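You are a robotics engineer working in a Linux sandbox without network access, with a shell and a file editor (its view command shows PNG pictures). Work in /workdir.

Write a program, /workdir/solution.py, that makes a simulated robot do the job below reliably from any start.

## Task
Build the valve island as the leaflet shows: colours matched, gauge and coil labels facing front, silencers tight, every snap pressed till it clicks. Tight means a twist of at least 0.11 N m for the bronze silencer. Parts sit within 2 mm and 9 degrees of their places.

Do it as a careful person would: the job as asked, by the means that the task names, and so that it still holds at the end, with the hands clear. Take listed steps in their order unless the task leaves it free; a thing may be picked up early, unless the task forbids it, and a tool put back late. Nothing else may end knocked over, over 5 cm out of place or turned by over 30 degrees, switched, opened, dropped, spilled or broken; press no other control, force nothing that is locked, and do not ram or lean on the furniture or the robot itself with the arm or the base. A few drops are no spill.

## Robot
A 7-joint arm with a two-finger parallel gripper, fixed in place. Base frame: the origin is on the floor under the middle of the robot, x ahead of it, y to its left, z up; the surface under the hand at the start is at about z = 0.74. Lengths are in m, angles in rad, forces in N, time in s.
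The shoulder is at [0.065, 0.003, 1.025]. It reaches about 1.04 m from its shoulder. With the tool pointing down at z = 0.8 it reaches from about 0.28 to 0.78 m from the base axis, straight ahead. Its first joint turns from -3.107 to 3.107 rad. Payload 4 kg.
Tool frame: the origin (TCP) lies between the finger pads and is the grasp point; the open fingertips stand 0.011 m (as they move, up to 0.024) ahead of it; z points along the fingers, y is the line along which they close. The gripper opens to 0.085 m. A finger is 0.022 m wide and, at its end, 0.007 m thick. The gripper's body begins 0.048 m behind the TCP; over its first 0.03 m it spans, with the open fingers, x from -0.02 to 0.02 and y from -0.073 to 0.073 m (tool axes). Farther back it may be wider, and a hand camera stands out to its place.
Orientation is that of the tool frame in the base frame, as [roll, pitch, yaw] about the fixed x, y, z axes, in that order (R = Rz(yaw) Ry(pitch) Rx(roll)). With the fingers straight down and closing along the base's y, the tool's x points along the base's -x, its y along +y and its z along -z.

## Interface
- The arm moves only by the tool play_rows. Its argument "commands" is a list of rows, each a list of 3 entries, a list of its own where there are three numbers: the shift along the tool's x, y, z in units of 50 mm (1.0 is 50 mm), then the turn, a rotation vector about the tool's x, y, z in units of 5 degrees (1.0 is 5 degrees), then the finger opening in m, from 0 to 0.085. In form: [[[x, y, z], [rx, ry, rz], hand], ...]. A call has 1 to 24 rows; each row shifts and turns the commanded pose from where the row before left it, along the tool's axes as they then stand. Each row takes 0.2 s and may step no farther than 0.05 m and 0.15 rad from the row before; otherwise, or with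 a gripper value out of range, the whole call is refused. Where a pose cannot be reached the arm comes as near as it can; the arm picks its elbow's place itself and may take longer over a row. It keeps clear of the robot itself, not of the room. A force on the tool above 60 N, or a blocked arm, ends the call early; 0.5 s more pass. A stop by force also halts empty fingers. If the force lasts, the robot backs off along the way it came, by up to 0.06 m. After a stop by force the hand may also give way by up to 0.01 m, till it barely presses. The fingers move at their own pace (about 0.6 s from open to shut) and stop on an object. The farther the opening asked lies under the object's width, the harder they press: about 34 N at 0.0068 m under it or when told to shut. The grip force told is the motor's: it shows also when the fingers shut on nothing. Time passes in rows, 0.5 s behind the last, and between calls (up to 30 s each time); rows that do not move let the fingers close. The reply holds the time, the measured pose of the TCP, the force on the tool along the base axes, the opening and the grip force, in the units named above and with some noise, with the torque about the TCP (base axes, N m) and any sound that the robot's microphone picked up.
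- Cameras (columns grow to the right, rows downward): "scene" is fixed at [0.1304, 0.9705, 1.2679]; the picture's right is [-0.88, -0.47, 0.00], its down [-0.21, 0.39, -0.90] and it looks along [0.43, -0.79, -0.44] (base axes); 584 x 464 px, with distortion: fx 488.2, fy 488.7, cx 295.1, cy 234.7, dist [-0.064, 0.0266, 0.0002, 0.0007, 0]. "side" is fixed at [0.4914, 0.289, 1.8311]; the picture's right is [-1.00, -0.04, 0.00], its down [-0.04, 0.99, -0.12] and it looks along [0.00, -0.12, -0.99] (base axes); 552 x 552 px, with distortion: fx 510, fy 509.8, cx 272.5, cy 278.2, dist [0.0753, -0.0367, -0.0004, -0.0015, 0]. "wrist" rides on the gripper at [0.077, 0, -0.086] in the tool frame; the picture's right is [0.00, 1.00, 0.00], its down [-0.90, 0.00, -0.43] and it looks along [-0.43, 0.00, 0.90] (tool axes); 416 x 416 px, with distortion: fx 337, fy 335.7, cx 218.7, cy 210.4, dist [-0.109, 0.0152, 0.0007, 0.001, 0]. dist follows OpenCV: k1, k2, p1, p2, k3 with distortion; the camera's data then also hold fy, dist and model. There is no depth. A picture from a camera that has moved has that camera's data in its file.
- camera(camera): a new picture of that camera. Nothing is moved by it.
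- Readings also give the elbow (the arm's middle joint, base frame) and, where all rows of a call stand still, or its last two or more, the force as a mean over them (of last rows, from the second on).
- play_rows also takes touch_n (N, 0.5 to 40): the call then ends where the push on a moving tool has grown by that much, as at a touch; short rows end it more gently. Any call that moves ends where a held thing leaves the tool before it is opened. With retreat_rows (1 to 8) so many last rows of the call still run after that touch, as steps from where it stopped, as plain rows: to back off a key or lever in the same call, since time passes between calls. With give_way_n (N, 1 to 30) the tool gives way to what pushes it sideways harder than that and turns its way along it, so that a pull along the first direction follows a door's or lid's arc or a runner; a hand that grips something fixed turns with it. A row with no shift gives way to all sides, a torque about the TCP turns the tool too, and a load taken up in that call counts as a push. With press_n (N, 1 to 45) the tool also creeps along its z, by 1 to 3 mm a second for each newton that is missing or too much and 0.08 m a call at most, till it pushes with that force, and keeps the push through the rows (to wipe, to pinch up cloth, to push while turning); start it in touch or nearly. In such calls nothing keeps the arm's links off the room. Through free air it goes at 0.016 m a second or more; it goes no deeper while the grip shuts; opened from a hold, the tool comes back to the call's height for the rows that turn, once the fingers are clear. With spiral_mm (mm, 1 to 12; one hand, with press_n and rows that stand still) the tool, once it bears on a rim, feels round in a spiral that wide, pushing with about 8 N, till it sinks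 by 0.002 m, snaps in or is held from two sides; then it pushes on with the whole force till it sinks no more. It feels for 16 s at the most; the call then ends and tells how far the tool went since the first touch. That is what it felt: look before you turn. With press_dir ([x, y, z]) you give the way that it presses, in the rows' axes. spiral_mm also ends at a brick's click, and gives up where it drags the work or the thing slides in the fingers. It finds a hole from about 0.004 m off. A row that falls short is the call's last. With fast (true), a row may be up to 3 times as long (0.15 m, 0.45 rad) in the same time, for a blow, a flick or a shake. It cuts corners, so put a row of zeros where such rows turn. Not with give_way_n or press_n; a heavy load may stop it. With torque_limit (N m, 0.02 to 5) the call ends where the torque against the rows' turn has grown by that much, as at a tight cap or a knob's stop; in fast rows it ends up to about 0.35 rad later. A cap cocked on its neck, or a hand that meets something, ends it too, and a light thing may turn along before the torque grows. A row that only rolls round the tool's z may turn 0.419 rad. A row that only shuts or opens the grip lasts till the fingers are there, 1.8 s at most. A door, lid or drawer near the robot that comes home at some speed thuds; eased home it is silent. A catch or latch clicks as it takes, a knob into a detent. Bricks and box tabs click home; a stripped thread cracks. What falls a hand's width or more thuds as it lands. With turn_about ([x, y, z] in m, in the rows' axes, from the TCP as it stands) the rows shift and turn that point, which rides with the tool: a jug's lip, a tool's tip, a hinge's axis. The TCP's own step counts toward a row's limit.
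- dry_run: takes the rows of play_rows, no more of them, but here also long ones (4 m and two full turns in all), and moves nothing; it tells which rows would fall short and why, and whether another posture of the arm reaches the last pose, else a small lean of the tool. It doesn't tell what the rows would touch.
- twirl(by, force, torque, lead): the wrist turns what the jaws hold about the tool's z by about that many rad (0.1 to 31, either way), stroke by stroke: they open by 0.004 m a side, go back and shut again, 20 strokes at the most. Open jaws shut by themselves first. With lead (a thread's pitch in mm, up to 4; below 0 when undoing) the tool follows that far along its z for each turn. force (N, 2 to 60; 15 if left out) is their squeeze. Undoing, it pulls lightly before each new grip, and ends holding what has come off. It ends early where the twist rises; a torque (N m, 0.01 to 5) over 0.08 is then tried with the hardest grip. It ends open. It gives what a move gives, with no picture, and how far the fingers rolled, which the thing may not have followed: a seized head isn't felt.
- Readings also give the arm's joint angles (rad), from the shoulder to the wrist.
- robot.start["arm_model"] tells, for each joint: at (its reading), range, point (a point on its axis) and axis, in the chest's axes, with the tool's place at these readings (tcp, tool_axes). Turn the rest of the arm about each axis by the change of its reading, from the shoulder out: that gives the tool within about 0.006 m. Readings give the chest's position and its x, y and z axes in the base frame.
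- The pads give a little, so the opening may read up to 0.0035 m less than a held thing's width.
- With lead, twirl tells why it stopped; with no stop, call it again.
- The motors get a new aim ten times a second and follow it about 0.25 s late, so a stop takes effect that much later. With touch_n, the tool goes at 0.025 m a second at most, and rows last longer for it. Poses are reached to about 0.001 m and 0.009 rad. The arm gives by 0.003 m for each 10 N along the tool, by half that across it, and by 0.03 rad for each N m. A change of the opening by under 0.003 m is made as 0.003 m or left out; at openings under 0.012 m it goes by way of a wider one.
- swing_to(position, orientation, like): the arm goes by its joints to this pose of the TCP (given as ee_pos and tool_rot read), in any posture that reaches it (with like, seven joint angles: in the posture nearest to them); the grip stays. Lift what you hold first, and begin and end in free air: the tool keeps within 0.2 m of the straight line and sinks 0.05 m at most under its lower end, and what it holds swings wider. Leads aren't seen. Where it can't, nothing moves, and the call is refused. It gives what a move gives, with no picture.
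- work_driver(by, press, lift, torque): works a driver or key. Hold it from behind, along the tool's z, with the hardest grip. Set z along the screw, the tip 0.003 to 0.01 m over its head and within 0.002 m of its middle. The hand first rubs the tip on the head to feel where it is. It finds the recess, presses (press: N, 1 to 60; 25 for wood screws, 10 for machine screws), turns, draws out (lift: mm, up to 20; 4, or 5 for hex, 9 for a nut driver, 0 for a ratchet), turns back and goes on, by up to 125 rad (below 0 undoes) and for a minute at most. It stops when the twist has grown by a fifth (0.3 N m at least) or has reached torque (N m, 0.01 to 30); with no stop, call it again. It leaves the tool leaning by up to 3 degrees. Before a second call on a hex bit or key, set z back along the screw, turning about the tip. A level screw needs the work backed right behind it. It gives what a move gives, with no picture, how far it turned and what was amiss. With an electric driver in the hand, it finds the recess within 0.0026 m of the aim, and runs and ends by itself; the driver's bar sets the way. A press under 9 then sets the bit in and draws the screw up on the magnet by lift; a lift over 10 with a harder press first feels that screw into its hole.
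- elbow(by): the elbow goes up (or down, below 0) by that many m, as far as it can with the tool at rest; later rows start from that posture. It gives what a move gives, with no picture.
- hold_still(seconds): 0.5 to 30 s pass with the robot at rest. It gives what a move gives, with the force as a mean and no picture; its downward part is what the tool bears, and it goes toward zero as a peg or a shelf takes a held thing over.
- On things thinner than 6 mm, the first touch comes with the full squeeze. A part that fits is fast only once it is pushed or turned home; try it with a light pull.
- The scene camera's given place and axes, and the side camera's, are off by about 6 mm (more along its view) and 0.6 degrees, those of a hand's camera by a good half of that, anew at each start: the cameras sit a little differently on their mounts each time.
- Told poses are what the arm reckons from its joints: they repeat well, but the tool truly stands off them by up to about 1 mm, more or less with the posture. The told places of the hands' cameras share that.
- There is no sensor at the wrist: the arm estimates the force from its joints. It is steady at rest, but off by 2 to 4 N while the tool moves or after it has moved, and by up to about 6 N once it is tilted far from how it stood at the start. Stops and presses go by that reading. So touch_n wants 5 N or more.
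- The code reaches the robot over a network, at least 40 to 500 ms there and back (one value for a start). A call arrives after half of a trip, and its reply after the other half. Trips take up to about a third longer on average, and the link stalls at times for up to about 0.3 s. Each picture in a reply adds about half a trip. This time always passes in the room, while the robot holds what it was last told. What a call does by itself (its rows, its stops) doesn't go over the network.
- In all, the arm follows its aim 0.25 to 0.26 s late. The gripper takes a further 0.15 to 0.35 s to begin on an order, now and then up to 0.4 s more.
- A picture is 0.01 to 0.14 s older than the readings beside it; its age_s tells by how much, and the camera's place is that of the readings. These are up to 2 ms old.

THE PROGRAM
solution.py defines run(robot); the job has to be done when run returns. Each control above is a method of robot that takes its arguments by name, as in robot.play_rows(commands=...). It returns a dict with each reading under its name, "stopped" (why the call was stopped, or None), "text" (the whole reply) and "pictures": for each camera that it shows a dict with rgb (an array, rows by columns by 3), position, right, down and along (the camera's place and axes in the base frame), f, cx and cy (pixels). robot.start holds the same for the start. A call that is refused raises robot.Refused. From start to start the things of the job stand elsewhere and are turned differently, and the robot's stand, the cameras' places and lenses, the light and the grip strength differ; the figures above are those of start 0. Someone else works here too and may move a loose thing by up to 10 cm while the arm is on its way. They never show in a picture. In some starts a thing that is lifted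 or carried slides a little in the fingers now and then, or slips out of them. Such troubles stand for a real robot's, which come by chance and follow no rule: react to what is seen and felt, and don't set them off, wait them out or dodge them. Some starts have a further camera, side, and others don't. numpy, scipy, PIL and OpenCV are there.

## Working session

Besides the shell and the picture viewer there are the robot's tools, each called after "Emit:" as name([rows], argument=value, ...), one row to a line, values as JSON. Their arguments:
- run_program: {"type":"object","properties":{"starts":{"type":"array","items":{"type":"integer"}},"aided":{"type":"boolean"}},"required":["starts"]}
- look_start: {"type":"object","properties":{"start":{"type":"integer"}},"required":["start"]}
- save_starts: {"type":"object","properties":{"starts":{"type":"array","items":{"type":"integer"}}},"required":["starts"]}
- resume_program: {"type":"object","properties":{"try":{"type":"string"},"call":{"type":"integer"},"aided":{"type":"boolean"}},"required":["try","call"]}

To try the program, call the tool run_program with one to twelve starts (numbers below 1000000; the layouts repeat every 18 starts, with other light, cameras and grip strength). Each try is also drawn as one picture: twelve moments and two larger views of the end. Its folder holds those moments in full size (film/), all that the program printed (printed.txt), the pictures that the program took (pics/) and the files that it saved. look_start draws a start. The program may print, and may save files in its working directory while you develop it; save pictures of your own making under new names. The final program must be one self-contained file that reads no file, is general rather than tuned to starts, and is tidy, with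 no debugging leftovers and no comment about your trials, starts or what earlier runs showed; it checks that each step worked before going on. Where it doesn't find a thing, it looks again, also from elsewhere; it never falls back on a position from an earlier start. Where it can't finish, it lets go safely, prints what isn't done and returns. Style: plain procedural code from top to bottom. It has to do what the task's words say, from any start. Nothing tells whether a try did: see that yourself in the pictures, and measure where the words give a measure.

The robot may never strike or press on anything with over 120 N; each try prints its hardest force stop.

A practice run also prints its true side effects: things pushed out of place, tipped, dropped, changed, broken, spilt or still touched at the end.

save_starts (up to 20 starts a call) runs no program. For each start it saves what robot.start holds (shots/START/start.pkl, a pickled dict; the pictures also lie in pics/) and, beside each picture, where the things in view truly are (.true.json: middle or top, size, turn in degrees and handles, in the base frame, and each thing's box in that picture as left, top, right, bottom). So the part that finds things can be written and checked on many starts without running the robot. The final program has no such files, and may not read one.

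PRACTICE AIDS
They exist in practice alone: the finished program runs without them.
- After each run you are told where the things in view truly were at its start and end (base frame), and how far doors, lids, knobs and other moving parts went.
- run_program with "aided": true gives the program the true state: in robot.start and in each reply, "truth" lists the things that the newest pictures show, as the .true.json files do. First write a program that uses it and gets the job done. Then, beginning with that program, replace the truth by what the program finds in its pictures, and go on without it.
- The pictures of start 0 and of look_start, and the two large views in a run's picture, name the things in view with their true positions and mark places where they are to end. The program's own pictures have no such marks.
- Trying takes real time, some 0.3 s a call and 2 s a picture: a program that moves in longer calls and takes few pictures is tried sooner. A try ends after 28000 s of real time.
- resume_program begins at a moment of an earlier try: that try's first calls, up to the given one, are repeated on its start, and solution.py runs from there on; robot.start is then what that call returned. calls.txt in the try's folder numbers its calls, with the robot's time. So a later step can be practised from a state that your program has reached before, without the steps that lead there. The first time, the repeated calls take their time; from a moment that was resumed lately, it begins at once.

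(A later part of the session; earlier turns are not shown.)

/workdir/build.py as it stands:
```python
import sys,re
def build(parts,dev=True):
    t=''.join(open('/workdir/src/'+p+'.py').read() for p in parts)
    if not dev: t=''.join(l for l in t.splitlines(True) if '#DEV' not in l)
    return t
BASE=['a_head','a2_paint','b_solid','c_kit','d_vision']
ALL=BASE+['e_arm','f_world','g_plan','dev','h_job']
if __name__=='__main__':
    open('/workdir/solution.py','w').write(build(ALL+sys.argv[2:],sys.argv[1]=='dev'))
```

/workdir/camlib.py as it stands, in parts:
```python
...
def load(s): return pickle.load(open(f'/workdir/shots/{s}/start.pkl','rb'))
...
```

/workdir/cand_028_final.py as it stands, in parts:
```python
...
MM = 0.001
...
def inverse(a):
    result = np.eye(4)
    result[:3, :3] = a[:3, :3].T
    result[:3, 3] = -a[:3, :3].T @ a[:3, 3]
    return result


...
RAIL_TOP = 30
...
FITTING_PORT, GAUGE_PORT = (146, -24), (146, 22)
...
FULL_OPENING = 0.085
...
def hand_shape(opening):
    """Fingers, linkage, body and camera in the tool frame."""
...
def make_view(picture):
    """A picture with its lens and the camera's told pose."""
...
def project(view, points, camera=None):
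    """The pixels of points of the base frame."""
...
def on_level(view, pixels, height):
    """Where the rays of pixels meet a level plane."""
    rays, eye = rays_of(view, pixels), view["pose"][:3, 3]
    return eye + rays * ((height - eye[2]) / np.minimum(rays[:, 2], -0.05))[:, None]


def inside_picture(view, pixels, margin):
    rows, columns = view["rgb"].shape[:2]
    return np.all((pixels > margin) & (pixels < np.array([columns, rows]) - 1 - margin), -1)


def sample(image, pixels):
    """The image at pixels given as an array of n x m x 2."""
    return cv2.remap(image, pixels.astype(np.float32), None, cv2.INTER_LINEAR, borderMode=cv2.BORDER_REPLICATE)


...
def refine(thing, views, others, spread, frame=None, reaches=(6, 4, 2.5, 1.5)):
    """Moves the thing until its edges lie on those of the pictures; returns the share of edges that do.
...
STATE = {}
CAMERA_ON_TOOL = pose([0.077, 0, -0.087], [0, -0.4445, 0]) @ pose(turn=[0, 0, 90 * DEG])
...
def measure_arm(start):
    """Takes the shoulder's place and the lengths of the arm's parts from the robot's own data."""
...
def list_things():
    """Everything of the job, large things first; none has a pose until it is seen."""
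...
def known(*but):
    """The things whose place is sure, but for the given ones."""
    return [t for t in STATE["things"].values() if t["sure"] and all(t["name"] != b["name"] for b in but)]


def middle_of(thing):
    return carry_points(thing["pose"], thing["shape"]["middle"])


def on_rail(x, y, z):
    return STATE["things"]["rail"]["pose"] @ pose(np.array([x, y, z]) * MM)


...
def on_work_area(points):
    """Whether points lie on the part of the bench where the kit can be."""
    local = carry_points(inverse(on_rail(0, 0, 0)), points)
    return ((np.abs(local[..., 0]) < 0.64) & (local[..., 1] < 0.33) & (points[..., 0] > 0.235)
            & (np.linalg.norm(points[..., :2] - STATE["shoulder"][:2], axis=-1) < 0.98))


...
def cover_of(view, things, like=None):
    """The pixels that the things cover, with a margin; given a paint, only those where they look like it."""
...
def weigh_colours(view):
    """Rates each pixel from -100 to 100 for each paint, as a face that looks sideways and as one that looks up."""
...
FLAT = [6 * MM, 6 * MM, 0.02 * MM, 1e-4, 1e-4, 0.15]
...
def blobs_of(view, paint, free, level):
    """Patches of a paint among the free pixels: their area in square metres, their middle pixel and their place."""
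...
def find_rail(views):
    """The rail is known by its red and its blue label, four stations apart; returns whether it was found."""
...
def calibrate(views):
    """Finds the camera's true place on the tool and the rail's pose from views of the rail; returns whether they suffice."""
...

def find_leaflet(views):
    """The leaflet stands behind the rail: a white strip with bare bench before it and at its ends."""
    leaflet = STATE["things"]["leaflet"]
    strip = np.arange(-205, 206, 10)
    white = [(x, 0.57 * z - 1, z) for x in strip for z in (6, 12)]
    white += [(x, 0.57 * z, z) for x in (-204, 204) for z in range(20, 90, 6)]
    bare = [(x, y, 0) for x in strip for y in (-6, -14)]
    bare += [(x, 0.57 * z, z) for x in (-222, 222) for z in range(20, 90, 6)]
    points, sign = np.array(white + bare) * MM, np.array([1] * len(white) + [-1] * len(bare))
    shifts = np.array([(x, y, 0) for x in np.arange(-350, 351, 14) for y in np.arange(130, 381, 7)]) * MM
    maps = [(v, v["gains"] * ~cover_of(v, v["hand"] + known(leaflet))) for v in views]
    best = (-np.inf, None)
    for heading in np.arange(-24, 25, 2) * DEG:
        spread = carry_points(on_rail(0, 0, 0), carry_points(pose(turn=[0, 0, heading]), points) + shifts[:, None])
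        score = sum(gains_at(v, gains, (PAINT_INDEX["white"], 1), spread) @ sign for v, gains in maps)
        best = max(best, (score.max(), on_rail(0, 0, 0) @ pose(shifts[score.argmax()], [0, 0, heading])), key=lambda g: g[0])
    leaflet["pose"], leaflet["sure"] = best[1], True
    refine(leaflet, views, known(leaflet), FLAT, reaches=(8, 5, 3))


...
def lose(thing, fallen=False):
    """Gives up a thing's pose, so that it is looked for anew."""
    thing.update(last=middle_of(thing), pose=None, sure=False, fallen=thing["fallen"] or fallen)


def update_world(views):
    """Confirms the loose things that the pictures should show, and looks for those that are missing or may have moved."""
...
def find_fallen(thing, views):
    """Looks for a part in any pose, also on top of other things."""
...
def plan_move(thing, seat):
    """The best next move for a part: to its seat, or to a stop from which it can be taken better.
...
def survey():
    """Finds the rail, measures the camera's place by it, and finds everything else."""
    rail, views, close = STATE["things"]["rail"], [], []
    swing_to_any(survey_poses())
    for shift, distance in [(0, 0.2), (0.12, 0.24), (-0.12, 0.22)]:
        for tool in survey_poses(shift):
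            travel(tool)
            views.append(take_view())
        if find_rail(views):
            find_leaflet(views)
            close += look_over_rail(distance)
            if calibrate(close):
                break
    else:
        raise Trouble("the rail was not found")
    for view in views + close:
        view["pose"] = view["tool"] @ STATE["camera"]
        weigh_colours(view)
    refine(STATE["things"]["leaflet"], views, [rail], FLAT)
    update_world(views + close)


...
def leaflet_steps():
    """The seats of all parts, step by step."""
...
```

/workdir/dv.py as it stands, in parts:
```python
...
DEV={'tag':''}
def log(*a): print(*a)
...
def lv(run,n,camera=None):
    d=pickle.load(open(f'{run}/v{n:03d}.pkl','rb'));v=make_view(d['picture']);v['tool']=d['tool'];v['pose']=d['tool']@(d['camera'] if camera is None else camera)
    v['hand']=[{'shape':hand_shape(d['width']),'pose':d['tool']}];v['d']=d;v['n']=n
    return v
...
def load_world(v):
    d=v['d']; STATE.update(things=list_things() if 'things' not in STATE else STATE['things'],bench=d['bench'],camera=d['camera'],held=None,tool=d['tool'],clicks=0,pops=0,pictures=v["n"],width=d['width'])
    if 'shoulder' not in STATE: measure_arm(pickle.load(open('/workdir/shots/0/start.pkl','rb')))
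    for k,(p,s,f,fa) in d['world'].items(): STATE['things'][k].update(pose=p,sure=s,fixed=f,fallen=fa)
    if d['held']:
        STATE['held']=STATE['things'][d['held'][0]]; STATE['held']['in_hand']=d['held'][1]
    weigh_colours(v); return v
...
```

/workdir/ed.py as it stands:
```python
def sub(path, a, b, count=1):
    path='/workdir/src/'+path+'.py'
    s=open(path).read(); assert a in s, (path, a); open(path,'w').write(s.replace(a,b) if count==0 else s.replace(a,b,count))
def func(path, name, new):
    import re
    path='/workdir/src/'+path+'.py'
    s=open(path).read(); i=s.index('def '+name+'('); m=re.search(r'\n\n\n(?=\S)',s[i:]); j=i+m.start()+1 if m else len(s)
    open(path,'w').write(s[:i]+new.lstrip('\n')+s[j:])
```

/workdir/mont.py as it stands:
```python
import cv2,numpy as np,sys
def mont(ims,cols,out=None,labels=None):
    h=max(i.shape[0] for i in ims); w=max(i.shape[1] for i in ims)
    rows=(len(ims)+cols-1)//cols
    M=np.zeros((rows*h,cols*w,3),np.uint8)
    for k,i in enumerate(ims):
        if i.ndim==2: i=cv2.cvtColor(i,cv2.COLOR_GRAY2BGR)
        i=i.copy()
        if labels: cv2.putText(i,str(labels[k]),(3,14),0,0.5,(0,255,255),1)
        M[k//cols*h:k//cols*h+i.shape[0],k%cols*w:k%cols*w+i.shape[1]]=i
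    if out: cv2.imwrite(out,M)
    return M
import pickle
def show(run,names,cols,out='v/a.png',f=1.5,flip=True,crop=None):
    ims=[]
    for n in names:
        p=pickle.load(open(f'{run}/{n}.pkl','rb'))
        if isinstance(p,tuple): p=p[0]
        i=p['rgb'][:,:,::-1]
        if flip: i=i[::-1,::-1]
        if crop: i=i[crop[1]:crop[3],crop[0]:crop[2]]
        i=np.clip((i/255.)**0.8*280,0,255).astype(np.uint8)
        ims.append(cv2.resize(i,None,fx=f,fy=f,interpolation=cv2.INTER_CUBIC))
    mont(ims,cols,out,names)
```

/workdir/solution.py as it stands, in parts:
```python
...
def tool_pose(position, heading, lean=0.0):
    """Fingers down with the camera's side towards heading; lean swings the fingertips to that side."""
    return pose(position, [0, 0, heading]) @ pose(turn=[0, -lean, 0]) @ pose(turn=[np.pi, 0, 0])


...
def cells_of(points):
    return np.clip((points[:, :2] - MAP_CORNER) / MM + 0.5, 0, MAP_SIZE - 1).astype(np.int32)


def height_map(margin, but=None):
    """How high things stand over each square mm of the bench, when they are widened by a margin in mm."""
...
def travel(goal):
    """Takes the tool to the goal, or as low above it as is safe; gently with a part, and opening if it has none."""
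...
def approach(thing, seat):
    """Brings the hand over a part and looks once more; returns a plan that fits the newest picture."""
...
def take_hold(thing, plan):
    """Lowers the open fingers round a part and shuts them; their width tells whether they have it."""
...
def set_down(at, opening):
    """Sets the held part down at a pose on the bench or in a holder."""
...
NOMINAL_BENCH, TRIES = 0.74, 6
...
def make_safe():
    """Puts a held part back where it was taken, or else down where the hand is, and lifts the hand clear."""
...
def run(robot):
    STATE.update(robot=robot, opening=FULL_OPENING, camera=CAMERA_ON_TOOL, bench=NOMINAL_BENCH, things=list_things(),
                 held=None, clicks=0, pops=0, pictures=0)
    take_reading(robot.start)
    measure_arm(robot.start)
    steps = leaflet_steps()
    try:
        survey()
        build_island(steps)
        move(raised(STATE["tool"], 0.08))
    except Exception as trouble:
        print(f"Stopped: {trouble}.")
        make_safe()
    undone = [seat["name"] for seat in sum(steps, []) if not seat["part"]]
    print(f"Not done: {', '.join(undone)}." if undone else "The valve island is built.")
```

```bash
cd /workdir && cat src/g_plan.py; cat src/a_head.py; cat src/d_vision.py
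```

```text
# ---------------------------------------------------------------- room for the hand

MAP_CORNER, MAP_SIZE = np.array([-0.1, -1.0]), np.array([1500, 2200])
TALLEST_PART, TRAVEL_MARGIN = 60 * MM, 12


def cells_of(points):
    return np.clip((points[:, :2] - MAP_CORNER) / MM + 0.5, 0, MAP_SIZE - 1).astype(np.int32)


def height_map(margin, but=None):
    """How high things stand over each square mm of the bench, when they are widened by a margin in mm."""
    heights = np.full(MAP_SIZE[::-1], STATE["bench"], np.float32)
    things = [t for t in STATE["things"].values() if t["pose"] is not None and t is not but]
    solids = [carry_points(t["pose"], q["corners"]) for t in things for q in t["shape"]["solids"] if not q["flat"]]
    for corners in sorted(solids, key=lambda c: c[:, 2].max()):
        outline = cv2.convexHull(cells_of(corners))
        cv2.fillConvexPoly(heights, outline, corners[:, 2].max())
        cv2.polylines(heights, [outline], True, corners[:, 2].max(), 2 * margin)
    return heights


def headroom(heights, tool, points):
    """By how much points that ride with the tool stand above the map."""
    points = carry_points(tool, points)
    x, y = cells_of(points).T
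    return (points[:, 2] - heights[y, x]).min()


def moving_points():
    """Points of the hand and of what it holds, in the tool frame."""
    held = STATE["held"]
    if held:
        skin = np.vstack([held["shape"]["skin"], held["shape"]["corners"]])
        return np.vstack([hand_shape(held["width"])["points"], carry_points(held["in_hand"], skin)])
    return np.vstack([hand_shape(opening)["points"] for opening in (0.02, FULL_OPENING)])


def way_between(start, goal):
    """Poses along a straight line, turning the way round that the wrist allows; every fourth is a row's end."""
    headings = [bearing_of(a[:3, 3]) + wrapped(heading_of(a) - bearing_of(a[:3, 3])) for a in (start, goal)]
    first, last = (pose(turn=[0, 0, -h]) @ placed(a, 0) for a, h in zip((start, goal), headings))
    tilt, turn, shift = turn_of(last @ inverse(first)), headings[1] - headings[0], (goal - start)[:3, 3]
    rows = int(max(np.linalg.norm(shift) / 0.04, np.hypot(turn, np.linalg.norm(tilt)) / 0.13)) + 1
    return [pose(start[:3, 3] + s * shift, [0, 0, headings[0] + s * turn]) @ pose(turn=s * tilt) @ first
            for s in np.arange(1, 4 * rows + 1) / (4 * rows)]


def lifted_clear(way, heights, points):
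    """The ends of the way's rows, lifted so that the hand rises, passes over everything and sinks again."""
    needed = np.array([a[2, 3] + max(0, TRAVEL_MARGIN * MM - headroom(heights, a, points)) for a in way])
    levels = np.array([needed[max(0, k - 3):k + 4].max() for k in range(0, len(way), 4)])
    levels = np.minimum(np.maximum.accumulate(levels), np.maximum.accumulate(levels[::-1])[::-1])
    return [raised(a, level - a[2, 3]) for a, level in zip(way[::4], levels)] + [raised(way[-1], needed[-1] - way[-1][2, 3])]


def travel(goal):
    """Takes the tool to the goal, or as low above it as is safe; gently with a part, and opening if it has none."""
    heights, points = np.maximum(height_map(TRAVEL_MARGIN), STATE["bench"] + TALLEST_PART), moving_points()
    start = STATE["tool"]
    middle = (start + goal)[:3, 3] / 2
    nearer = pose(STATE["shoulder"], [0, 0, bearing_of(middle)]) @ pose([0.45, 0, 0])
    heading = np.mean([wrapped(heading_of(a) - bearing_of(a[:3, 3])) for a in (start, goal)]) + bearing_of(middle)
    via = tool_pose([*nearer[:2, 3], middle[2]], heading)
    way = lifted_clear([start] + way_between(start, goal), heights, points)
    if not all(in_reach(a) for a in way[2:-2]):
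        log("  detour")  #DEV
        way = lifted_clear([start] + way_between(start, via) + way_between(via, goal), heights, points)
    if way[0][2, 3] > start[2, 3] + 4 * MM:
        move(raised(start, min(way[0][2, 3] - start[2, 3], 0.02)), step=0.01)
        move(way[0], step=0.025)
    if not STATE["held"]:
        STATE["opening"] = FULL_OPENING
    reply = move(*way[1:], step=0.022 if STATE["held"] else 0.045)
    off = inverse(way[-1]) @ STATE["tool"]
    if np.linalg.norm(off[:3, 3]) > 0.012 or np.linalg.norm(turn_of(off)) > 0.06:
        raise Trouble(f"the arm did not get there ({reply['stopped']})")


# ---------------------------------------------------------------- choosing a grasp

# From roomy to tight: how much wider than the part the fingers open, their margin to other things, and the cost.
FITS = [(12, 5, 0.0), (9, 3, 0.5), (7, 2, 1.2), (5, 1, 3.0)]
STEEPEST, STOP_COST = 62 * DEG, 4.0
GRASPS = {}


def grasps_of(thing):
    """All ways to hold a part, as poses of the tool in the part's frame."""
    if thing["kind"] not in GRASPS:
        s, grasps = thing["shape"], GRASPS.setdefault(thing["kind"], [])
        for axis, width, points, deepest, cost in KINDS[thing["kind"]]["grips"]:
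            closing, first, second = np.roll(np.eye(3), -axis, 0)
            hand = hand_shape((width + FITS[-1][0]) * MM)["points"]
            hand = hand[hand[:, 2] > -0.085]
            angles, depths = np.arange(24) * 15 * DEG, range(deepest, -1, -3)
            for angle, flip, rank, depth in product(angles, (1, -1), range(len(points)), depths):
                along = np.cos(angle) * first + np.sin(angle) * second
                tool = pose(np.array(points[rank]) * MM + along * (depth * MM - tip_reach(width * MM)))
                tool[:3, :3] = np.c_[np.cross(flip * closing, along), flip * closing, along]
                bite = depth + 11 * min(abs(np.sin(angle)), abs(np.cos(angle)))
                x, y, z = carry_points(inverse(tool), s["skin"]).T / MM
                under_pads = (np.abs(x) < 11) & (np.abs(y) > width / 2 - 0.6) & (z < tip_reach(width * MM) / MM)
                if (bite >= 3 and s["skin_area"][under_pads].sum() > 50 * MM ** 2
                        and distance_to(s, carry_points(tool, hand)).min() > 1 * MM):
                    grasps.append({"tool": tool, "width": width * MM,
                                   "cost": cost + 0.4 * rank + (deepest - depth) ** 2 / 40})
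    return GRASPS[thing["kind"]]


def tool_cost(tool, width, maps, steepest=STEEPEST):
    """How awkward it is to have the hand at a pose round a part of this width, and how far it can open there."""
    lean = np.arccos(min(1, -tool[2, 2]))
    if lean < steepest and abs(tool[2, 1]) < 0.4 and in_reach(tool) and in_reach(raised(tool, 0.07)):
        twist = wrapped(heading_of(tool) - bearing_of(tool[:3, 3]))
        for (spare, _, cost), heights in zip(FITS, maps):
            if all(headroom(heights, tool, hand_shape(w)["points"]) > 1.4 * MM for w in (width, width + spare * MM)):
                return cost + (lean / 0.6) ** 2 + (twist / 2.5) ** 2 + 10 * tool[2, 1] ** 2, width + spare * MM
    return np.inf, width


def ways_to_hold(thing, at, maps, steepest=STEEPEST):
    """For each grasp, the cost of using it on the part at a pose, the opening and that pose; round parts may spin."""
    grasps = grasps_of(thing)
    costs, details = np.full(len(grasps), np.inf), [None] * len(grasps)
    axes = np.array([g["tool"][:3, :3] for g in grasps])
    for spin in np.arange(24) * 15 * DEG if KINDS[thing["kind"]]["round"] else [0]:
        a = at @ pose(turn=[0, 0, spin])
        rise = a[2, :3] @ axes
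        for k in np.flatnonzero((rise[:, 2] < -np.cos(steepest)) & (np.abs(rise[:, 1]) < 0.4)):
            cost, opening = tool_cost(a @ grasps[k]["tool"], grasps[k]["width"], maps, steepest)
            if cost < costs[k]:
                costs[k], details[k] = cost, (a, opening)
    return costs, details


def cost_of_coming(thing, tool):
    """The cost of turning the hand to a pose, and of taking a part there in a way that has failed before."""
    turns = [np.linalg.norm(turn_of(inverse(a) @ tool)) for a in [STATE["tool"]] + thing["misses"]]
    return 0.15 * turns[0] + np.exp(-np.array(turns[1:])).sum()


def free_site(thing):
    """A place on the bench, in easy reach and far from other things, where a part can be set down."""
    room = cv2.distanceTransform((height_map(1, thing) < STATE["bench"] + 1 * MM).astype(np.uint8), cv2.DIST_L2, 5) * MM
    spots = np.array([pose(turn=[0, 0, bearing])[:3, 0] * radius + STATE["shoulder"]
                      for bearing in np.arange(-44, 59, 2) * DEG for radius in np.arange(0.36, 0.6, 0.02)])
    spots[:, 2] = STATE["bench"]
    spots = spots[on_work_area(spots) & (spots[:, 0] > 0.34)]
    x, y = cells_of(spots).T
    radius = np.linalg.norm((spots - STATE["shoulder"])[:, :2], axis=1)
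    return spots[np.argmax(np.minimum(room[y, x], 0.1) - 0.15 * np.abs(radius - 0.48)
                           - 0.05 * np.linalg.norm(spots - middle_of(thing), axis=1))]


def pinch_of(thing, tool, width):
    """Centres the fingers on a part: the tool's pose, the width between the pads, and how much a small miss changes that."""
    x, y, z = carry_points(inverse(tool) @ thing["pose"], thing["shape"]["skin"]).T
    beyond = np.maximum(np.abs(x) - 11 * MM, z - tip_reach(width))
    least, between, most = (y[beyond <= max(miss * MM, beyond.min())] for miss in (-2, 0, 2))
    return tool @ pose([0, (between.min() + between.max()) / 2, 0]), np.ptp(between), np.ptp(most) - np.ptp(least)


def plan_rough_move(thing, maps):
    """Where no proper grasp has room: a pinch across the part's middle that takes it to a free site as it lies."""
    points = carry_points(thing["pose"], thing["shape"]["skin"])
    narrowest = min(grip[1] for grip in KINDS[thing["kind"]]["grips"]) * MM
    middle, site, best = np.average(points, 0, thing["shape"]["skin_area"]), free_site(thing), (np.inf, None)
    foot, swing = np.array([*middle[:2], points[:, 2].min()]), bearing_of(site) - bearing_of(middle)
    carries = [pose(site, [0, 0, swing + turn * DEG]) @ pose(-foot) for turn in (0, 50, -50, 100, -100, 150, -150)]
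    headings, leans = range(-180, 180, 10), range(-45, 61, 15)
    for heading, lean, aside, depth in product(headings, leans, (0, 5, -5), (7, 4, 1, -0.5, -2, -4)):
        tool = tool_pose(middle, heading * DEG, lean * DEG) @ pose([aside * MM, 0, depth * MM - tip_reach(narrowest)])
        tool, width, doubt = pinch_of(thing, tool, narrowest)
        grasp = inverse(thing["pose"]) @ tool
        cost, opening = tool_cost(tool, width, maps)
        cost += 40 * width + 700 * doubt + 0.1 * abs(aside) + (7 - depth) ** 2 / 20 + cost_of_coming(thing, tool)
        if (cost < best[0] and width < 0.072 and headroom(maps[-1], tool, hand_shape(narrowest)["points"]) > 1 * MM
                and distance_to(thing["shape"], carry_points(grasp, hand_shape(opening)["points"])).min() > 0):
            carry = next((c for c in carries if np.isfinite(tool_cost(c @ tool, width, maps)[0])), None)
            if carry is not None:
                best = (cost, {"grasp": grasp, "width": narrowest, "widest": opening, "home": False, "steady": True,
                               "from": thing["pose"], "opening": opening, "to": carry @ thing["pose"], "release": opening})
                best[1]["cost"] = cost + 100  #DEV
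    return best[1]


def stops_of(thing, seat):
    """Poses in which a part can be let go on its way, each with the pose in which it then comes to rest."""
    kind, site, stops = KINDS[thing["kind"]], free_site(thing), []
    for side in kind["stops"]:
        rest = max(kind["rests"], key=lambda r: np.dot(r, side))
        for turn in [0] if kind["round"] and side in (DOWN, TOP) else np.arange(8) * 45 * DEG:
            if side == DOWN and "stand" in kind:
                stops.append([seat @ pose(turn=[0, 0, turn])] * 2)
            else:
                stops.append([resting(thing["shape"], s, turn_of(seat)[2] + turn, site) for s in (side, rest)])
    return stops


def plan_move(thing, seat):
    """The best next move for a part: to its seat, or to a stop from which it can be taken better.

    The plan holds the grasp, the part's poses before and after, the fingers' openings at both ends, whether the move
    takes the part home, and whether it stays as it is let go. Without a seat the part is only moved out of the way.
    None if the fingers have no room."""
    grasps = grasps_of(thing)
    maps = [height_map(margin, thing) for _, margin, _ in FITS]
    if seat is None:
        return plan_rough_move(thing, maps)
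    own = np.array([g["cost"] for g in grasps])
    start, picks = ways_to_hold(thing, thing["pose"], maps)
    for k in np.flatnonzero(np.isfinite(start)):
        start[k] += own[k] + cost_of_coming(thing, picks[k][0] @ grasps[k]["tool"])
    steepest = STEEPEST if thing["kind"] in ("silencer", "gauge", "fitting") else 32 * DEG
    end, details = ways_to_hold(thing, seat, maps, steepest)
    totals, ends, steady = [start + 1.5 * end + (np.inf if thing["unread"] else 0)], [details], [True]
    if totals[0].min() > STOP_COST + 2 and np.isfinite(start).any():
        put, take = [], []
        for released, settled in stops_of(thing, seat):
            costs, details = ways_to_hold(thing, released, maps)
            ends.append(details)
            steady.append(np.allclose(released, settled))
            put.append(costs + STOP_COST)
            take.append(own + (costs if steady[-1] else ways_to_hold(thing, settled, maps)[0]))
        between = np.array([np.min(costs + put, 1) for costs in take])
        onward = np.min(take + 1.5 * end, 1)
        for _ in range(2):
            onward = np.minimum(onward, (between + onward).min(1))
        totals += list(start + put + onward[:, None])
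    stop, k = np.unravel_index(np.argmin(totals), np.shape(totals))
    if not np.isfinite(totals[stop][k]):
        return plan_rough_move(thing, maps)
    return {"grasp": grasps[k]["tool"], "width": grasps[k]["width"], "widest": grasps[k]["width"] + 2.5 * MM,
            "from": picks[k][0], "opening": picks[k][1], "to": ends[stop][k][0], "release": ends[stop][k][1],
            "cost": totals[stop][k],  #DEV
            "home": stop == 0, "steady": steady[stop]}


"""Builds the valve island of the leaflet, guided by the hand camera and by touch.

The hand camera surveys the bench, and models of the parts are fitted to the edges and colours in its pictures.
Then, in the leaflet's order, each part is taken, turned upright if need be, fed into its seat and pushed until it
clicks or screwed until it is tight. Each seat is checked in a picture before the next part is fetched.

Poses are 4 x 4 matrices in the base frame. Shapes are written in mm, all else is in m.
A part's own frame has x to the right, y to the back and z up, as the part sits on the rail.
"""
from itertools import product

import cv2
import numpy as np
from scipy.spatial.transform import Rotation

MM = 0.001
DEG = np.pi / 180
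UP = np.array([0.0, 0.0, 1.0])


# ---------------------------------------------------------------- poses

def pose(shift=(0, 0, 0), turn=(0, 0, 0)):
    """A pose from a shift and a rotation vector."""
    result = np.eye(4)
    result[:3, :3] = cv2.Rodrigues(np.array(turn, float))[0]
    result[:3, 3] = shift
    return result


def inverse(a):
    result = np.eye(4)
    result[:3, :3] = a[:3, :3].T
    result[:3, 3] = -a[:3, :3].T @ a[:3, 3]
    return result


def carry_points(a, points):
    return np.asarray(points, float) @ a[:3, :3].T + a[:3, 3]


def turn_of(a):
    return Rotation.from_matrix(a[:3, :3]).as_rotvec()


def placed(a, position):
    """The pose with its turn kept, at another position."""
    result = a.copy()
    result[:3, 3] = position
    return result


def raised(a, height):
    return placed(a, a[:3, 3] + height * UP)


def wrapped(angle):
    return (angle + np.pi) % (2 * np.pi) - np.pi


def unit(v):
    return v / np.maximum(np.linalg.norm(v, axis=-1, keepdims=True), 1e-12)


# ---------------------------------------------------------------- pictures

def make_view(picture):
    """A picture with its lens and the camera's told pose."""
    told = np.eye(4)
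    told[:3, :3] = Rotation.from_matrix(np.array([picture[k] for k in ("right", "down", "along")]).T).as_matrix()
    told[:3, 3] = picture["position"]
    lens = np.array([[picture["f"], 0, picture["cx"]], [0, picture.get("fy", picture["f"]), picture["cy"]], [0, 0, 1]])
    rgb = cv2.GaussianBlur(np.asarray(picture["rgb"], np.float32), (0, 0), 0.7)
    return {"rgb": rgb, "colour": rgb / np.median(rgb[::4, ::4], (0, 1)), "lens": lens, "told": told, "pose": told,
            "dist": np.array(picture.get("dist", [0] * 5), float), "hand": []}


def project(view, points, camera=None):
    """The pixels of points of the base frame."""
    camera = view["pose"] if camera is None else camera
    local = (points - camera[:3, 3]) @ camera[:3, :3]
    depth = np.maximum(local[..., 2], 1e-3)
    x, y = np.clip(local[..., 0] / depth, -1.3, 1.3), np.clip(local[..., 1] / depth, -1.3, 1.3)
    k1, k2, p1, p2, k3 = view["dist"]
    r2 = np.minimum(x * x + y * y, 1.3)
    radial = 1 + r2 * (k1 + r2 * (k2 + r2 * k3))
    u = x * radial + 2 * p1 * x * y + p2 * (r2 + 2 * x * x)
    v = y * radial + p1 * (r2 + 2 * y * y) + 2 * p2 * x * y
    lens = view["lens"]
    return np.stack([lens[0, 0] * u + lens[0, 2], lens[1, 1] * v + lens[1, 2]], -1)


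def rays_of(view, pixels):
    flat = cv2.undistortPointsIter(np.array(pixels, float).reshape(-1, 1, 2), view["lens"], view["dist"], None, None,
                                   (cv2.TERM_CRITERIA_COUNT, 12, 0)).reshape(-1, 2)
    return unit(np.c_[flat, np.ones(len(flat))]) @ view["pose"][:3, :3].T


def on_level(view, pixels, height):
    """Where the rays of pixels meet a level plane."""
    rays, eye = rays_of(view, pixels), view["pose"][:3, 3]
    return eye + rays * ((height - eye[2]) / np.minimum(rays[:, 2], -0.05))[:, None]


def inside_picture(view, pixels, margin):
    rows, columns = view["rgb"].shape[:2]
    return np.all((pixels > margin) & (pixels < np.array([columns, rows]) - 1 - margin), -1)


def sample(image, pixels):
    """The image at pixels given as an array of n x m x 2."""
    return cv2.remap(image, pixels.astype(np.float32), None, cv2.INTER_LINEAR, borderMode=cv2.BORDER_REPLICATE)


def shaded(paint, normal):
    """The colour, relative to the bench top, that a face of this paint and normal should have."""
    up = np.clip(normal[..., 2:], 0, 1)
    return PAINT_SIDE[paint] + up * (PAINT_TOP[paint] - PAINT_SIDE[paint])


def edge_marks(view, thing, others, reach):
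    """Finds the thing's edges in the picture, within reach pixels of where its pose puts them."""
    s, a, eye = thing["shape"], thing["pose"], view["pose"][:3, 3]
    towards = carry_points(inverse(a), eye) - s["edge"]
    left, right = np.sum(towards * s["edge_left"], 1) > 0, np.sum(towards * s["edge_right"], 1) > 0
    points = carry_points(a, s["edge"])
    pixels = project(view, points)
    index = np.flatnonzero(np.where(s["edge_smooth"], left != right, left | right) & inside_picture(view, pixels, 4))
    if len(index) == 0:
        return None
    points, pixels = points[index], pixels[index]
    along = (project(view, points + 0.1 * MM * s["edge_along"][index] @ a[:3, :3].T) - pixels) / (0.1 * MM)
    across = unit(along)[:, ::-1] * [-1, 1]
    rays = np.vstack([unit(points - eye), rays_of(view, pixels - across), rays_of(view, pixels + across)])
    depth, paint, normal = cast([thing] + others + view["hand"], eye, rays)
    colour = shaded(paint, normal).reshape(3, -1, 3)
    step = colour[2] - colour[1]
    contrast = np.linalg.norm(step, axis=1)
    keep = (depth[:len(index)] > np.linalg.norm(points - eye, axis=1) - 0.3 * MM) & (contrast > 0.12)
    for shift in (-2.5, 2.5):
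        keep &= cast(view["hand"], eye, rays_of(view, pixels + shift * across))[0] > np.linalg.norm(points - eye, axis=1)
    if not keep.any():
        return None
    length = (np.linalg.norm(along, axis=1) * s["edge_length"][index])[keep]
    index, pixels, across, step, contrast = index[keep], pixels[keep], across[keep], step[keep], contrast[keep]
    offsets = np.arange(-reach - 1.5, reach + 1.6, 0.5)
    line = pixels[:, None] + offsets[None, :, None] * across[:, None]
    aside = (across[:, ::-1] * [1, -1] * np.minimum(length / 3, 1.5)[:, None])[:, None]
    profile = sum(sample(view["colour"], line + k * aside) for k in (-1, 0, 1)) / 3
    profile = np.einsum("nmc,nc->nm", profile, step / contrast[:, None])
    slope, offsets = (profile[:, 4:] - profile[:, :-4]) / 2, offsets[2:-2]
    inner = slope[:, 1:-1]
    peak = (inner >= slope[:, :-2]) & (inner > slope[:, 2:]) & (inner > np.maximum(0.015, 0.05 * contrast)[:, None])
    merit = np.sqrt(np.clip(inner / (0.25 * contrast[:, None]), 0, 1)) * np.exp(-0.5 * (offsets[1:-1] / reach) ** 2)
    best = (merit * peak).argmax(1) + 1
    rows = np.arange(len(best))
    found = peak[rows, best - 1]
    before, here, after = slope[rows, best - 1], slope[rows, best], slope[rows, best + 1]
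    offset = offsets[best] + 0.25 * (before - after) / np.minimum(before - 2 * here + after, -1e-6)
    offset = np.where(found, offset, 0)
    share = np.minimum(length, 6) / 6
    return {"view": view, "index": index, "points": s["edge"][index], "across": across, "offset": offset,
            "goal": np.sum(pixels * across, 1) + offset, "found": found, "share": share * np.minimum(contrast / 0.5, 1),
            "weight": found * share * np.clip(here / 0.08, 0, 1) ** 2}


def mark_errors(marks, a, camera=None):
    """How many pixels the edges of a thing at pose a lie beside their marks."""
    return np.sum(project(marks["view"], carry_points(a, marks["points"]), camera) * marks["across"], 1) - marks["goal"]


def settle(errors, weight, spread, start, tolerance):
    """Robust least squares: parameters that are drawn to 0 with their spread and make the errors small."""
    x = start.copy()
    probes = np.eye(len(x)) * 1e-5
    base = errors(x)
    slopes = np.stack([(errors(x + p) - base) / 1e-5 for p in probes], 1)
    change = np.zeros(len(x))
    for width in (3 * tolerance, 2 * tolerance, tolerance, tolerance, tolerance):
        miss = base + slopes @ change
        w = weight / (1 + (miss / width) ** 2) ** 2 / 0.7 ** 2
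        change = -np.linalg.solve(slopes.T @ (slopes * w[:, None]) + np.diag(spread ** -2.0),
                                  slopes.T @ (w * base) + x / spread ** 2)
    return x + change


def refine(thing, views, others, spread, frame=None, reaches=(6, 4, 2.5, 1.5)):
    """Moves the thing until its edges lie on those of the pictures; returns the share of edges that do.

    spread tells how far it may shift along and turn about the axes of frame."""
    first = thing["pose"]
    frame = placed(np.eye(4) if frame is None else frame, carry_points(first, thing["shape"]["middle"]))
    within = inverse(frame) @ first
    x, agreement = np.zeros(6), 0.0
    for reach in reaches:
        marks = [m for m in (edge_marks(v, thing, others, reach) for v in views) if m]
        if not marks:
            return 0.0

        def errors(y):
            return np.concatenate([mark_errors(m, frame @ pose(y[:3], y[3:]) @ within) for m in marks])

        weight, share, found = (np.concatenate([m[k] for m in marks]) for k in ("weight", "share", "found"))
        x = settle(errors, weight, np.array(spread), x, max(0.8, reach / 3))
        thing["pose"] = frame @ pose(x[:3], x[3:]) @ within
        agreement = np.sum(share * (found & (np.abs(errors(x)) < 1.0))) / np.sum(share)
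    return agreement
```

```bash
cd /workdir && python - <<'E'
from dv import *
import json
def pv(run,n):
    pic=json.load(open(f'/workdir/runs/{run}/pics/{n:03d}_wrist.json'))
    pic['rgb']=cv2.imread(f'/workdir/runs/{run}/pics/{n:03d}_wrist.png')[:,:,::-1].copy()
    return make_view(pic)
for n,px in [(600,[(905-666)/.8,251/.8]),(617,[(804-666)/.8,(582-333)/.8])]:
    v=pv('029_start30012',n)
    print(v['pose'][:3,3], on_level(v,[px],0.749), on_level(v,[[100,314],[200,314]],0.74))
# bench edge in all tries
for d in sorted(glob.glob('runs/02[89]_*')):
    run=d.split('/')[-1]
    ns=sorted(int(f.split('/')[-1][:3]) for f in glob.glob(d+'/pics/0*_wrist.png'))[1:4]
    pts=[]
    for n in ns:
        v=pv(run,n); g=v['rgb'].mean(2); 
        for c in range(110,320,30):
            col=g[250:400,c]; k=np.argmax(np.abs(col[4:]-col[:-4]))+2+250
            pts.append(on_level(v,[[c,k]],0.74)[0])
    pts=np.array(pts); A=np.c_[np.ones(len(pts)),pts[:,1]]
    w=np.ones(len(pts))
    for _ in range(20):
        x=np.linalg.lstsq(A*w[:,None],pts[:,0]*w,rcond=None)[0]; w=1/np.sqrt(np.abs(A@x-pts[:,0])+1e-3)
    print(run, x.round(3), np.median(np.abs(A@x-pts[:,0])).round(4))
E
ls runs | grep -E "start(12|30|48|66|84|102|20010|20028)$"; for d in runs/0*; do s=${d##*start}; if [ $((s%18)) -eq $((30012%18)) ] && [ -f $d/log.txt ]; then echo $d; fi; done
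```

```text
[0.5681 0.4111 1.1353] [[0.2127 0.2896 0.749 ]] [[0.2025 0.5958 0.74  ]
 [0.2052 0.4392 0.74  ]]
[0.5655 0.2209 1.136 ] [[0.2127 0.2892 0.749 ]] [[0.1959 0.4061 0.74  ]
 [0.1995 0.2485 0.74  ]]
028_start30000 [0.254 0.001] 0.0007
028_start30001 [0.203 0.   ] 0.0009
028_start30002 [0.245 0.   ] 0.0006
028_start30003 [0.244 0.001] 0.0013
028_start30004 [ 0.207 -0.002] 0.0005
028_start30005 [0.203 0.004] 0.0007
028_start30006 [0.199 0.   ] 0.0006
028_start30007 [ 0.246 -0.001] 0.0016
028_start30008 [0.251 0.002] 0.0007
028_start30009 [ 0.209 -0.002] 0.0007
028_start30010 [ 0.211 -0.   ] 0.0005
028_start30011 [0.201 0.002] 0.0004
029_start161803 [0.252 0.001] 0.0012
029_start244949 [ 0.204 -0.   ] 0.0006
029_start30012 [0.204 0.   ] 0.0007
029_start30013 [0.193 0.001] 0.0006
029_start30014 [ 0.211 -0.002] 0.0006
029_start30015 [0.198 0.005] 0.0006
029_start30016 [0.2   0.002] 0.0008
029_start30017 [0.203 0.002] 0.0007
029_start433012 [0.21 0.  ] 0.0005
029_start707106 [0.251 0.002] 0.0007
029_start866025 [ 0.207 -0.001] 0.0006
029_start918273 [0.206 0.   ] 0.0005
009_start12
012_start30
014_start30
016_start66
022_start20010
026_start20010
027_start20010
runs/009_start6
runs/012_start24
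runs/017_start78
runs/018_start96
runs/020_start114
runs/020_start132
runs/020_start150
runs/021_start11112
runs/021_start3030
runs/025_start20004
```

```bash
cd /workdir && cp -r src src_028 && python - <<'E'
from ed import *
sub('f_world','(points[..., 0] > 0.235)','(points[..., 0] > STATE["edge"])')
sub('f_world','''def find_leaflet(views):''','''def find_edge(views):
    """Finds how near to the robot the bench begins: along its edge the brightness jumps."""
    x, y = np.meshgrid(np.arange(160, 280) * MM, np.arange(-350, 550, 10) * MM)
    jumps = 0
    for view in views:
        pixels = project(view, np.stack([x, y, STATE["bench"] + 0 * x], -1))
        slope = np.gradient(np.log(sample(view["rgb"], pixels).mean(2) + 5), axis=1)
        jumps += np.sum(np.minimum(np.abs(slope), 0.1) * inside_picture(view, pixels, 3), 0)
    STATE["edge"] = x[0, np.argmax(jumps)] + 3 * MM
    log("edge", STATE["edge"])  #DEV


def find_leaflet(views):''')
sub('h_job','''        if find_rail(views):
''','''        find_edge(views)
        if find_rail(views):
''')
sub('h_job','''    for view in views + close:
        view["pose"] = view["tool"] @ STATE["camera"]
        weigh_colours(view)
''','''    for view in views + close:
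        view["pose"] = view["tool"] @ STATE["camera"]
    find_edge(views)
    for view in views + close:
        weigh_colours(view)
''')
E
cat > fin.py <<'E'
from dv import *
import json
def dev_accept(thing,t): print('  found',thing['name'],middle_of(t),t['pose'][2,:3].round(2),[round(t[k],2) for k in ('edges','colours','seen')])
import dv
dv.dev_accept=dev_accept; dv.dev_lost=lambda *a:None
_w=lv('/workdir/runs/025_start20004',1); ON_TOOL=inverse(_w['tool'])@_w['told']
def pv(run,n,width=0.085):
    pic=json.load(open(f'/workdir/runs/{run}/pics/{n:03d}_wrist.json'))
    pic['rgb']=cv2.imread(f'/workdir/runs/{run}/pics/{n:03d}_wrist.png')[:,:,::-1].copy()
    v=make_view(pic); v['tool']=v['told']@inverse(ON_TOOL); v['pose']=v['tool']@STATE['camera']
    v['hand']=[{'shape':hand_shape(width),'pose':v['tool']}]; v['d']={'picture':pic}; v['n']=n
    weigh_colours(v); return v
def numbers(run): return sorted(int(f.split('/')[-1].split('_')[0]) for f in glob.glob(f'/workdir/runs/{run}/pics/*_wrist.png'))[1:]
def fresh():
    STATE.update(opening=FULL_OPENING,camera=CAMERA_ON_TOOL,bench=0.74,things=list_things(),held=None,clicks=0,pops=0,pictures=0)
    measure_arm(pickle.load(open('/workdir/shots/0/start.pkl','rb')))
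def resurvey(run):
    fresh(); ns=numbers(run)
    views=[pv(run,n) for n in ns[:6]]; find_edge(views); find_rail(views); find_leaflet(views)
    close=[pv(run,n) for n in ns[6:11]]; calibrate(close)
    for v in views+close: v['pose']=v['tool']@STATE['camera']
    find_edge(views)
    for v in views+close: weigh_colours(v)
    refine(STATE['things']['leaflet'],views,[STATE['things']['rail']],FLAT)
    update_world(views+close)
E
python - <<'E'
from fin import *
for r in ['021_start3030','020_start114']:
    w=lv('/workdir/runs/'+r,1); print((inverse(w['tool'])@w['told'])[:3].round(4))
print(ON_TOOL[:3].round(4))
for d in sorted(glob.glob('runs/02[89]_*')):
    run=d.split('/')[-1]; fresh(); print(run,end=' '); find_edge([pv(run,n) for n in numbers(run)[:6]])
E
```

```text
[[ 0.0003 -0.9028 -0.43    0.0766]
 [ 1.     -0.0006  0.0019 -0.001 ]
 [-0.0019 -0.43    0.9028 -0.0868]]
[[ 0.0001 -0.9031 -0.4294  0.0769]
 [ 1.      0.0001 -0.0001 -0.0008]
 [ 0.0002 -0.4294  0.9031 -0.0872]]
[[ 0.0012 -0.9028 -0.43    0.0775]
 [ 1.      0.0002  0.0024  0.0004]
 [-0.002  -0.43    0.9028 -0.087 ]]
028_start30000 edge 0.258
028_start30001 edge 0.20600000000000002
028_start30002 edge 0.249
028_start30003 edge 0.248
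028_start30004 edge 0.21000000000000002
028_start30005 edge 0.20600000000000002
028_start30006 edge 0.202
028_start30007 edge 0.25
028_start30008 edge 0.255
028_start30009 edge 0.212
028_start30010 edge 0.214
028_start30011 edge 0.20400000000000001
029_start161803 edge 0.255
029_start244949 edge 0.20700000000000002
029_start30012 edge 0.20700000000000002
029_start30013 edge 0.196
029_start30014 edge 0.213
029_start30015 edge 0.202
029_start30016 edge 0.203
029_start30017 edge 0.20600000000000002
029_start433012 edge 0.213
029_start707106 edge 0.255
029_start866025 edge 0.21000000000000002
029_start918273 edge 0.20900000000000002
```

```bash
cd /workdir && cat > t1.py <<'E'
from fin import *
run='029_start30012'; resurvey(run)
T=STATE['things']
for s in sum(leaflet_steps(),[]):
    if s['kind'] in ('fitting','gauge'): continue
    t=next(t for t in T.values() if (t['kind'],t['paint'])==(s['kind'],s['paint']) and not t['fixed'])
    t.update(pose=on_rail(*s['place']),sure=True,fixed=True)
f=T['fitting']
for n in (600,617,648,666,):
    if f['pose'] is not None: lose(f)
    f['fallen']=False
    v=pv(run,n); print('--',n); update_world([v])
    if not f['sure']:
        v['free']=v['area']&~cover_of(v,v['hand']+known())
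        print([ (round(b[0]*1e6),b[2].round(3)) for b in blobs_of(v,'white',v['free'],STATE['bench']+.015)])
        find_fallen(f,[v])
    if f['sure']:
        p=plan_move(f,on_rail(*FITTING_PORT,RAIL_TOP)) if STATE.update(tool=v['tool']) is None else 0
        print(p and (p['cost'],p['home'],(p['from']@p['grasp']).round(2)))
E
python t1.py
```

```text
edge 0.20700000000000002
cal 5 [-0.0006 -0.0026 -0.003  -0.0055  0.0053 -0.0005] [0.5848 0.1501 0.741 ] [  0.0009   0.0005 -89.8803] 0.1980016523891308
edge 0.20600000000000002
  found silencer 2 [0.7145 0.3205 0.7818] [-0. -0.  1.] [np.float64(0.7), np.float64(0.95), np.float64(1.0)]
  found silencer 1 [0.7147 0.3804 0.7818] [-0. -0.  1.] [np.float64(0.85), np.float64(0.97), np.float64(1.0)]
  found red valve [0.6443 0.4879 0.7549] [ 1.  0. -0.] [np.float64(0.83), np.float64(0.86), np.float64(1.0)]
  found red cap [0.717  0.229  0.7479] [ 0. -0.  1.] [np.float64(0.9), np.float64(0.99), np.float64(1.0)]
  found yellow valve [0.6037 0.3914 0.7705] [-0. -0.  1.] [np.float64(0.82), np.float64(0.91), np.float64(1.0)]
  found yellow cap [0.4866 0.2604 0.7479] [0. 0. 1.] [np.float64(0.82), np.float64(1.01), np.float64(1.0)]
  found green valve [ 0.6365 -0.0836  0.7549] [ 1. -0. -0.] [np.float64(0.69), np.float64(0.83), np.float64(0.99)]
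  found green cap [ 0.7199 -0.1862  0.7479] [-0. -0.  1.] [np.float64(0.9), np.float64(0.97), np.float64(1.0)]
  found blue valve [ 0.6305 -0.1588  0.7705] [ 0. -0.  1.] [np.float64(0.9), np.float64(0.94), np.float64(0.91)]
  found blue cap [0.419  0.0511 0.7479] [0. 0. 1.] [np.float64(0.9), np.float64(1.05), np.float64(1.0)]
  found blanking plate [0.6982 0.0705 0.7495] [-0.  0.  1.] [np.float64(0.92), np.float64(0.89), np.float64(1.0)]
  found coil 4 [0.4059 0.3232 0.755 ] [0. 0. 1.] [np.float64(0.97), np.float64(0.95), np.float64(1.0)]
  found coil 3 [ 0.4806 -0.0606  0.755 ] [0. 0. 1.] [np.float64(0.92), np.float64(0.93), np.float64(1.0)]
  found gauge [ 0.715  -0.0796  0.7818] [-0.  0.  1.] [np.float64(0.73), np.float64(0.78), np.float64(1.0)]
  found coil 2 [ 0.5301 -0.2057  0.755 ] [0. 0. 1.] [np.float64(0.95), np.float64(0.94), np.float64(1.0)]
  found coil 1 [0.4006 0.4611 0.755 ] [0. 0. 1.] [np.float64(0.98), np.float64(0.94), np.float64(1.0)]
  found holder 2 [ 0.7152 -0.0496  0.753 ] [0. 0. 1.] [np.float64(0.83), np.float64(0.76), np.float64(0.81)]
  found holder 1 [0.7149 0.3507 0.753 ] [-0. -0.  1.] [np.float64(0.81), np.float64(0.83), np.float64(0.79)]
  found fitting [0.5228 0.0307 0.7503] [-0.  1. -0.] [np.float64(0.8), np.float64(0.69), np.float64(1.0)]
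-- 600
  found fitting [0.2159 0.2904 0.7503] [0. 1. 0.] [np.float64(0.76), np.float64(0.5), np.float64(1.0)]
(np.float64(11.124022488807984), np.False_, array([[ 0.55,  0.84, -0.  ,  0.21],
       [ 0.84, -0.55, -0.  ,  0.29],
       [-0.  ,  0.  , -1.  ,  0.77],
       [ 0.  ,  0.  ,  0.  ,  1.  ]]))
-- 617
  found fitting [0.2148 0.2899 0.7503] [0. 1. 0.] [np.float64(0.82), np.float64(0.5), np.float64(1.0)]
(np.float64(11.127409340615522), np.False_, array([[ 0.52,  0.85, -0.  ,  0.21],
       [ 0.85, -0.52, -0.  ,  0.28],
       [-0.  ,  0.  , -1.  ,  0.77],
       [ 0.  ,  0.  ,  0.  ,  1.  ]]))
-- 648
  found fitting [0.216  0.2908 0.7503] [0. 1. 0.] [np.float64(0.79), np.float64(0.51), np.float64(1.0)]
(np.float64(11.124000347817693), np.False_, array([[ 0.55,  0.84, -0.  ,  0.21],
       [ 0.84, -0.55, -0.  ,  0.29],
       [-0.  ,  0.  , -1.  ,  0.77],
       [ 0.  ,  0.  ,  0.  ,  1.  ]]))
-- 666
  found fitting [0.2165 0.289  0.7503] [0. 1. 0.] [np.float64(0.66), np.float64(0.47), np.float64(1.0)]
(np.float64(11.14047535420102), np.False_, array([[ 0.45,  0.89, -0.  ,  0.21],
       [ 0.89, -0.45, -0.  ,  0.28],
       [-0.  ,  0.  , -1.  ,  0.77],
       [ 0.  ,  0.  ,  0.  ,  1.  ]]))
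```

```bash
cd /workdir && python - <<'E'
from ed import *
sub('h_job','''        find_edge(views)
        if find_rail(views):
''','''        if find_rail(views):
''')
sub('h_job','''bench=NOMINAL_BENCH, things=list_things(),
                 held=None, clicks=0, pops=0, pictures=0)''','''bench=NOMINAL_BENCH, edge=0,
                 things=list_things(), held=None, clicks=0, pops=0, pictures=0)''')
E
sed -i 's/bench=0.74,things/bench=0.74,edge=0,things/; s/ find_edge(views); find_rail/ find_rail/' fin.py
sed -i "s/bench=d\['bench'\],camera/bench=d['bench'],edge=STATE.get('edge',0.235),camera/" dv.py
cat > src/x_near.py <<'E'


_free_site = free_site
def near_site(gap, y0):
    def site(thing):
        room = cv2.distanceTransform((height_map(1, thing) < STATE["bench"] + 1 * MM).astype(np.uint8), cv2.DIST_L2, 5) * MM
        spots = np.array([[STATE["edge"] + gap, y, STATE["bench"]] for y in np.arange(-0.35, 0.55, 0.01)])
        x, y = cells_of(spots).T
        return spots[np.argmax(np.minimum(room[y, x], 0.08) - 0.05 * np.abs(spots[:, 1] - y0))]
    return site
def shift_part(name):
    thing = STATE["things"][name]
    try:
        plan = approach(thing, None); take_hold(thing, plan); set_down(plan["to"], plan["release"]); print(name, "moved to", plan["to"][:2, 3].round(3))
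        return True
    except Trouble as t:
        log("TROUBLE", name, t); print(name, t); make_safe()
def build_island(steps):
    global free_site
    r = np.random.default_rng(int(STATE["robot"].start["pictures"]["wrist"]["rgb"].sum()))
    print("edge", STATE["edge"])
    for name, gap in [("red cap", r.uniform(.01, .03)), ("fitting", r.uniform(.012, .03)), ("coil 1", r.uniform(.02, .04)), ("blue cap", r.uniform(.01, .05))]:
        y0 = r.choice([-1, 1]) * r.uniform(0.0, 0.35)
        free_site = near_site(gap, y0); log("NEAR", name, gap, y0); print("--", name, round(gap, 3), round(y0, 2))
        done = shift_part(name)
        free_site = _free_site
        travel(tool_pose([.5, 0, .9], 0))
        if done:
            lose(STATE["things"][name], fallen=True); STATE["things"][name]["last"] = None
            shift_part(name) or shift_part(name)
E
python build.py dev x_near && python -c "import ast;ast.parse(open('solution.py').read())"
```

```text
(no output)
```

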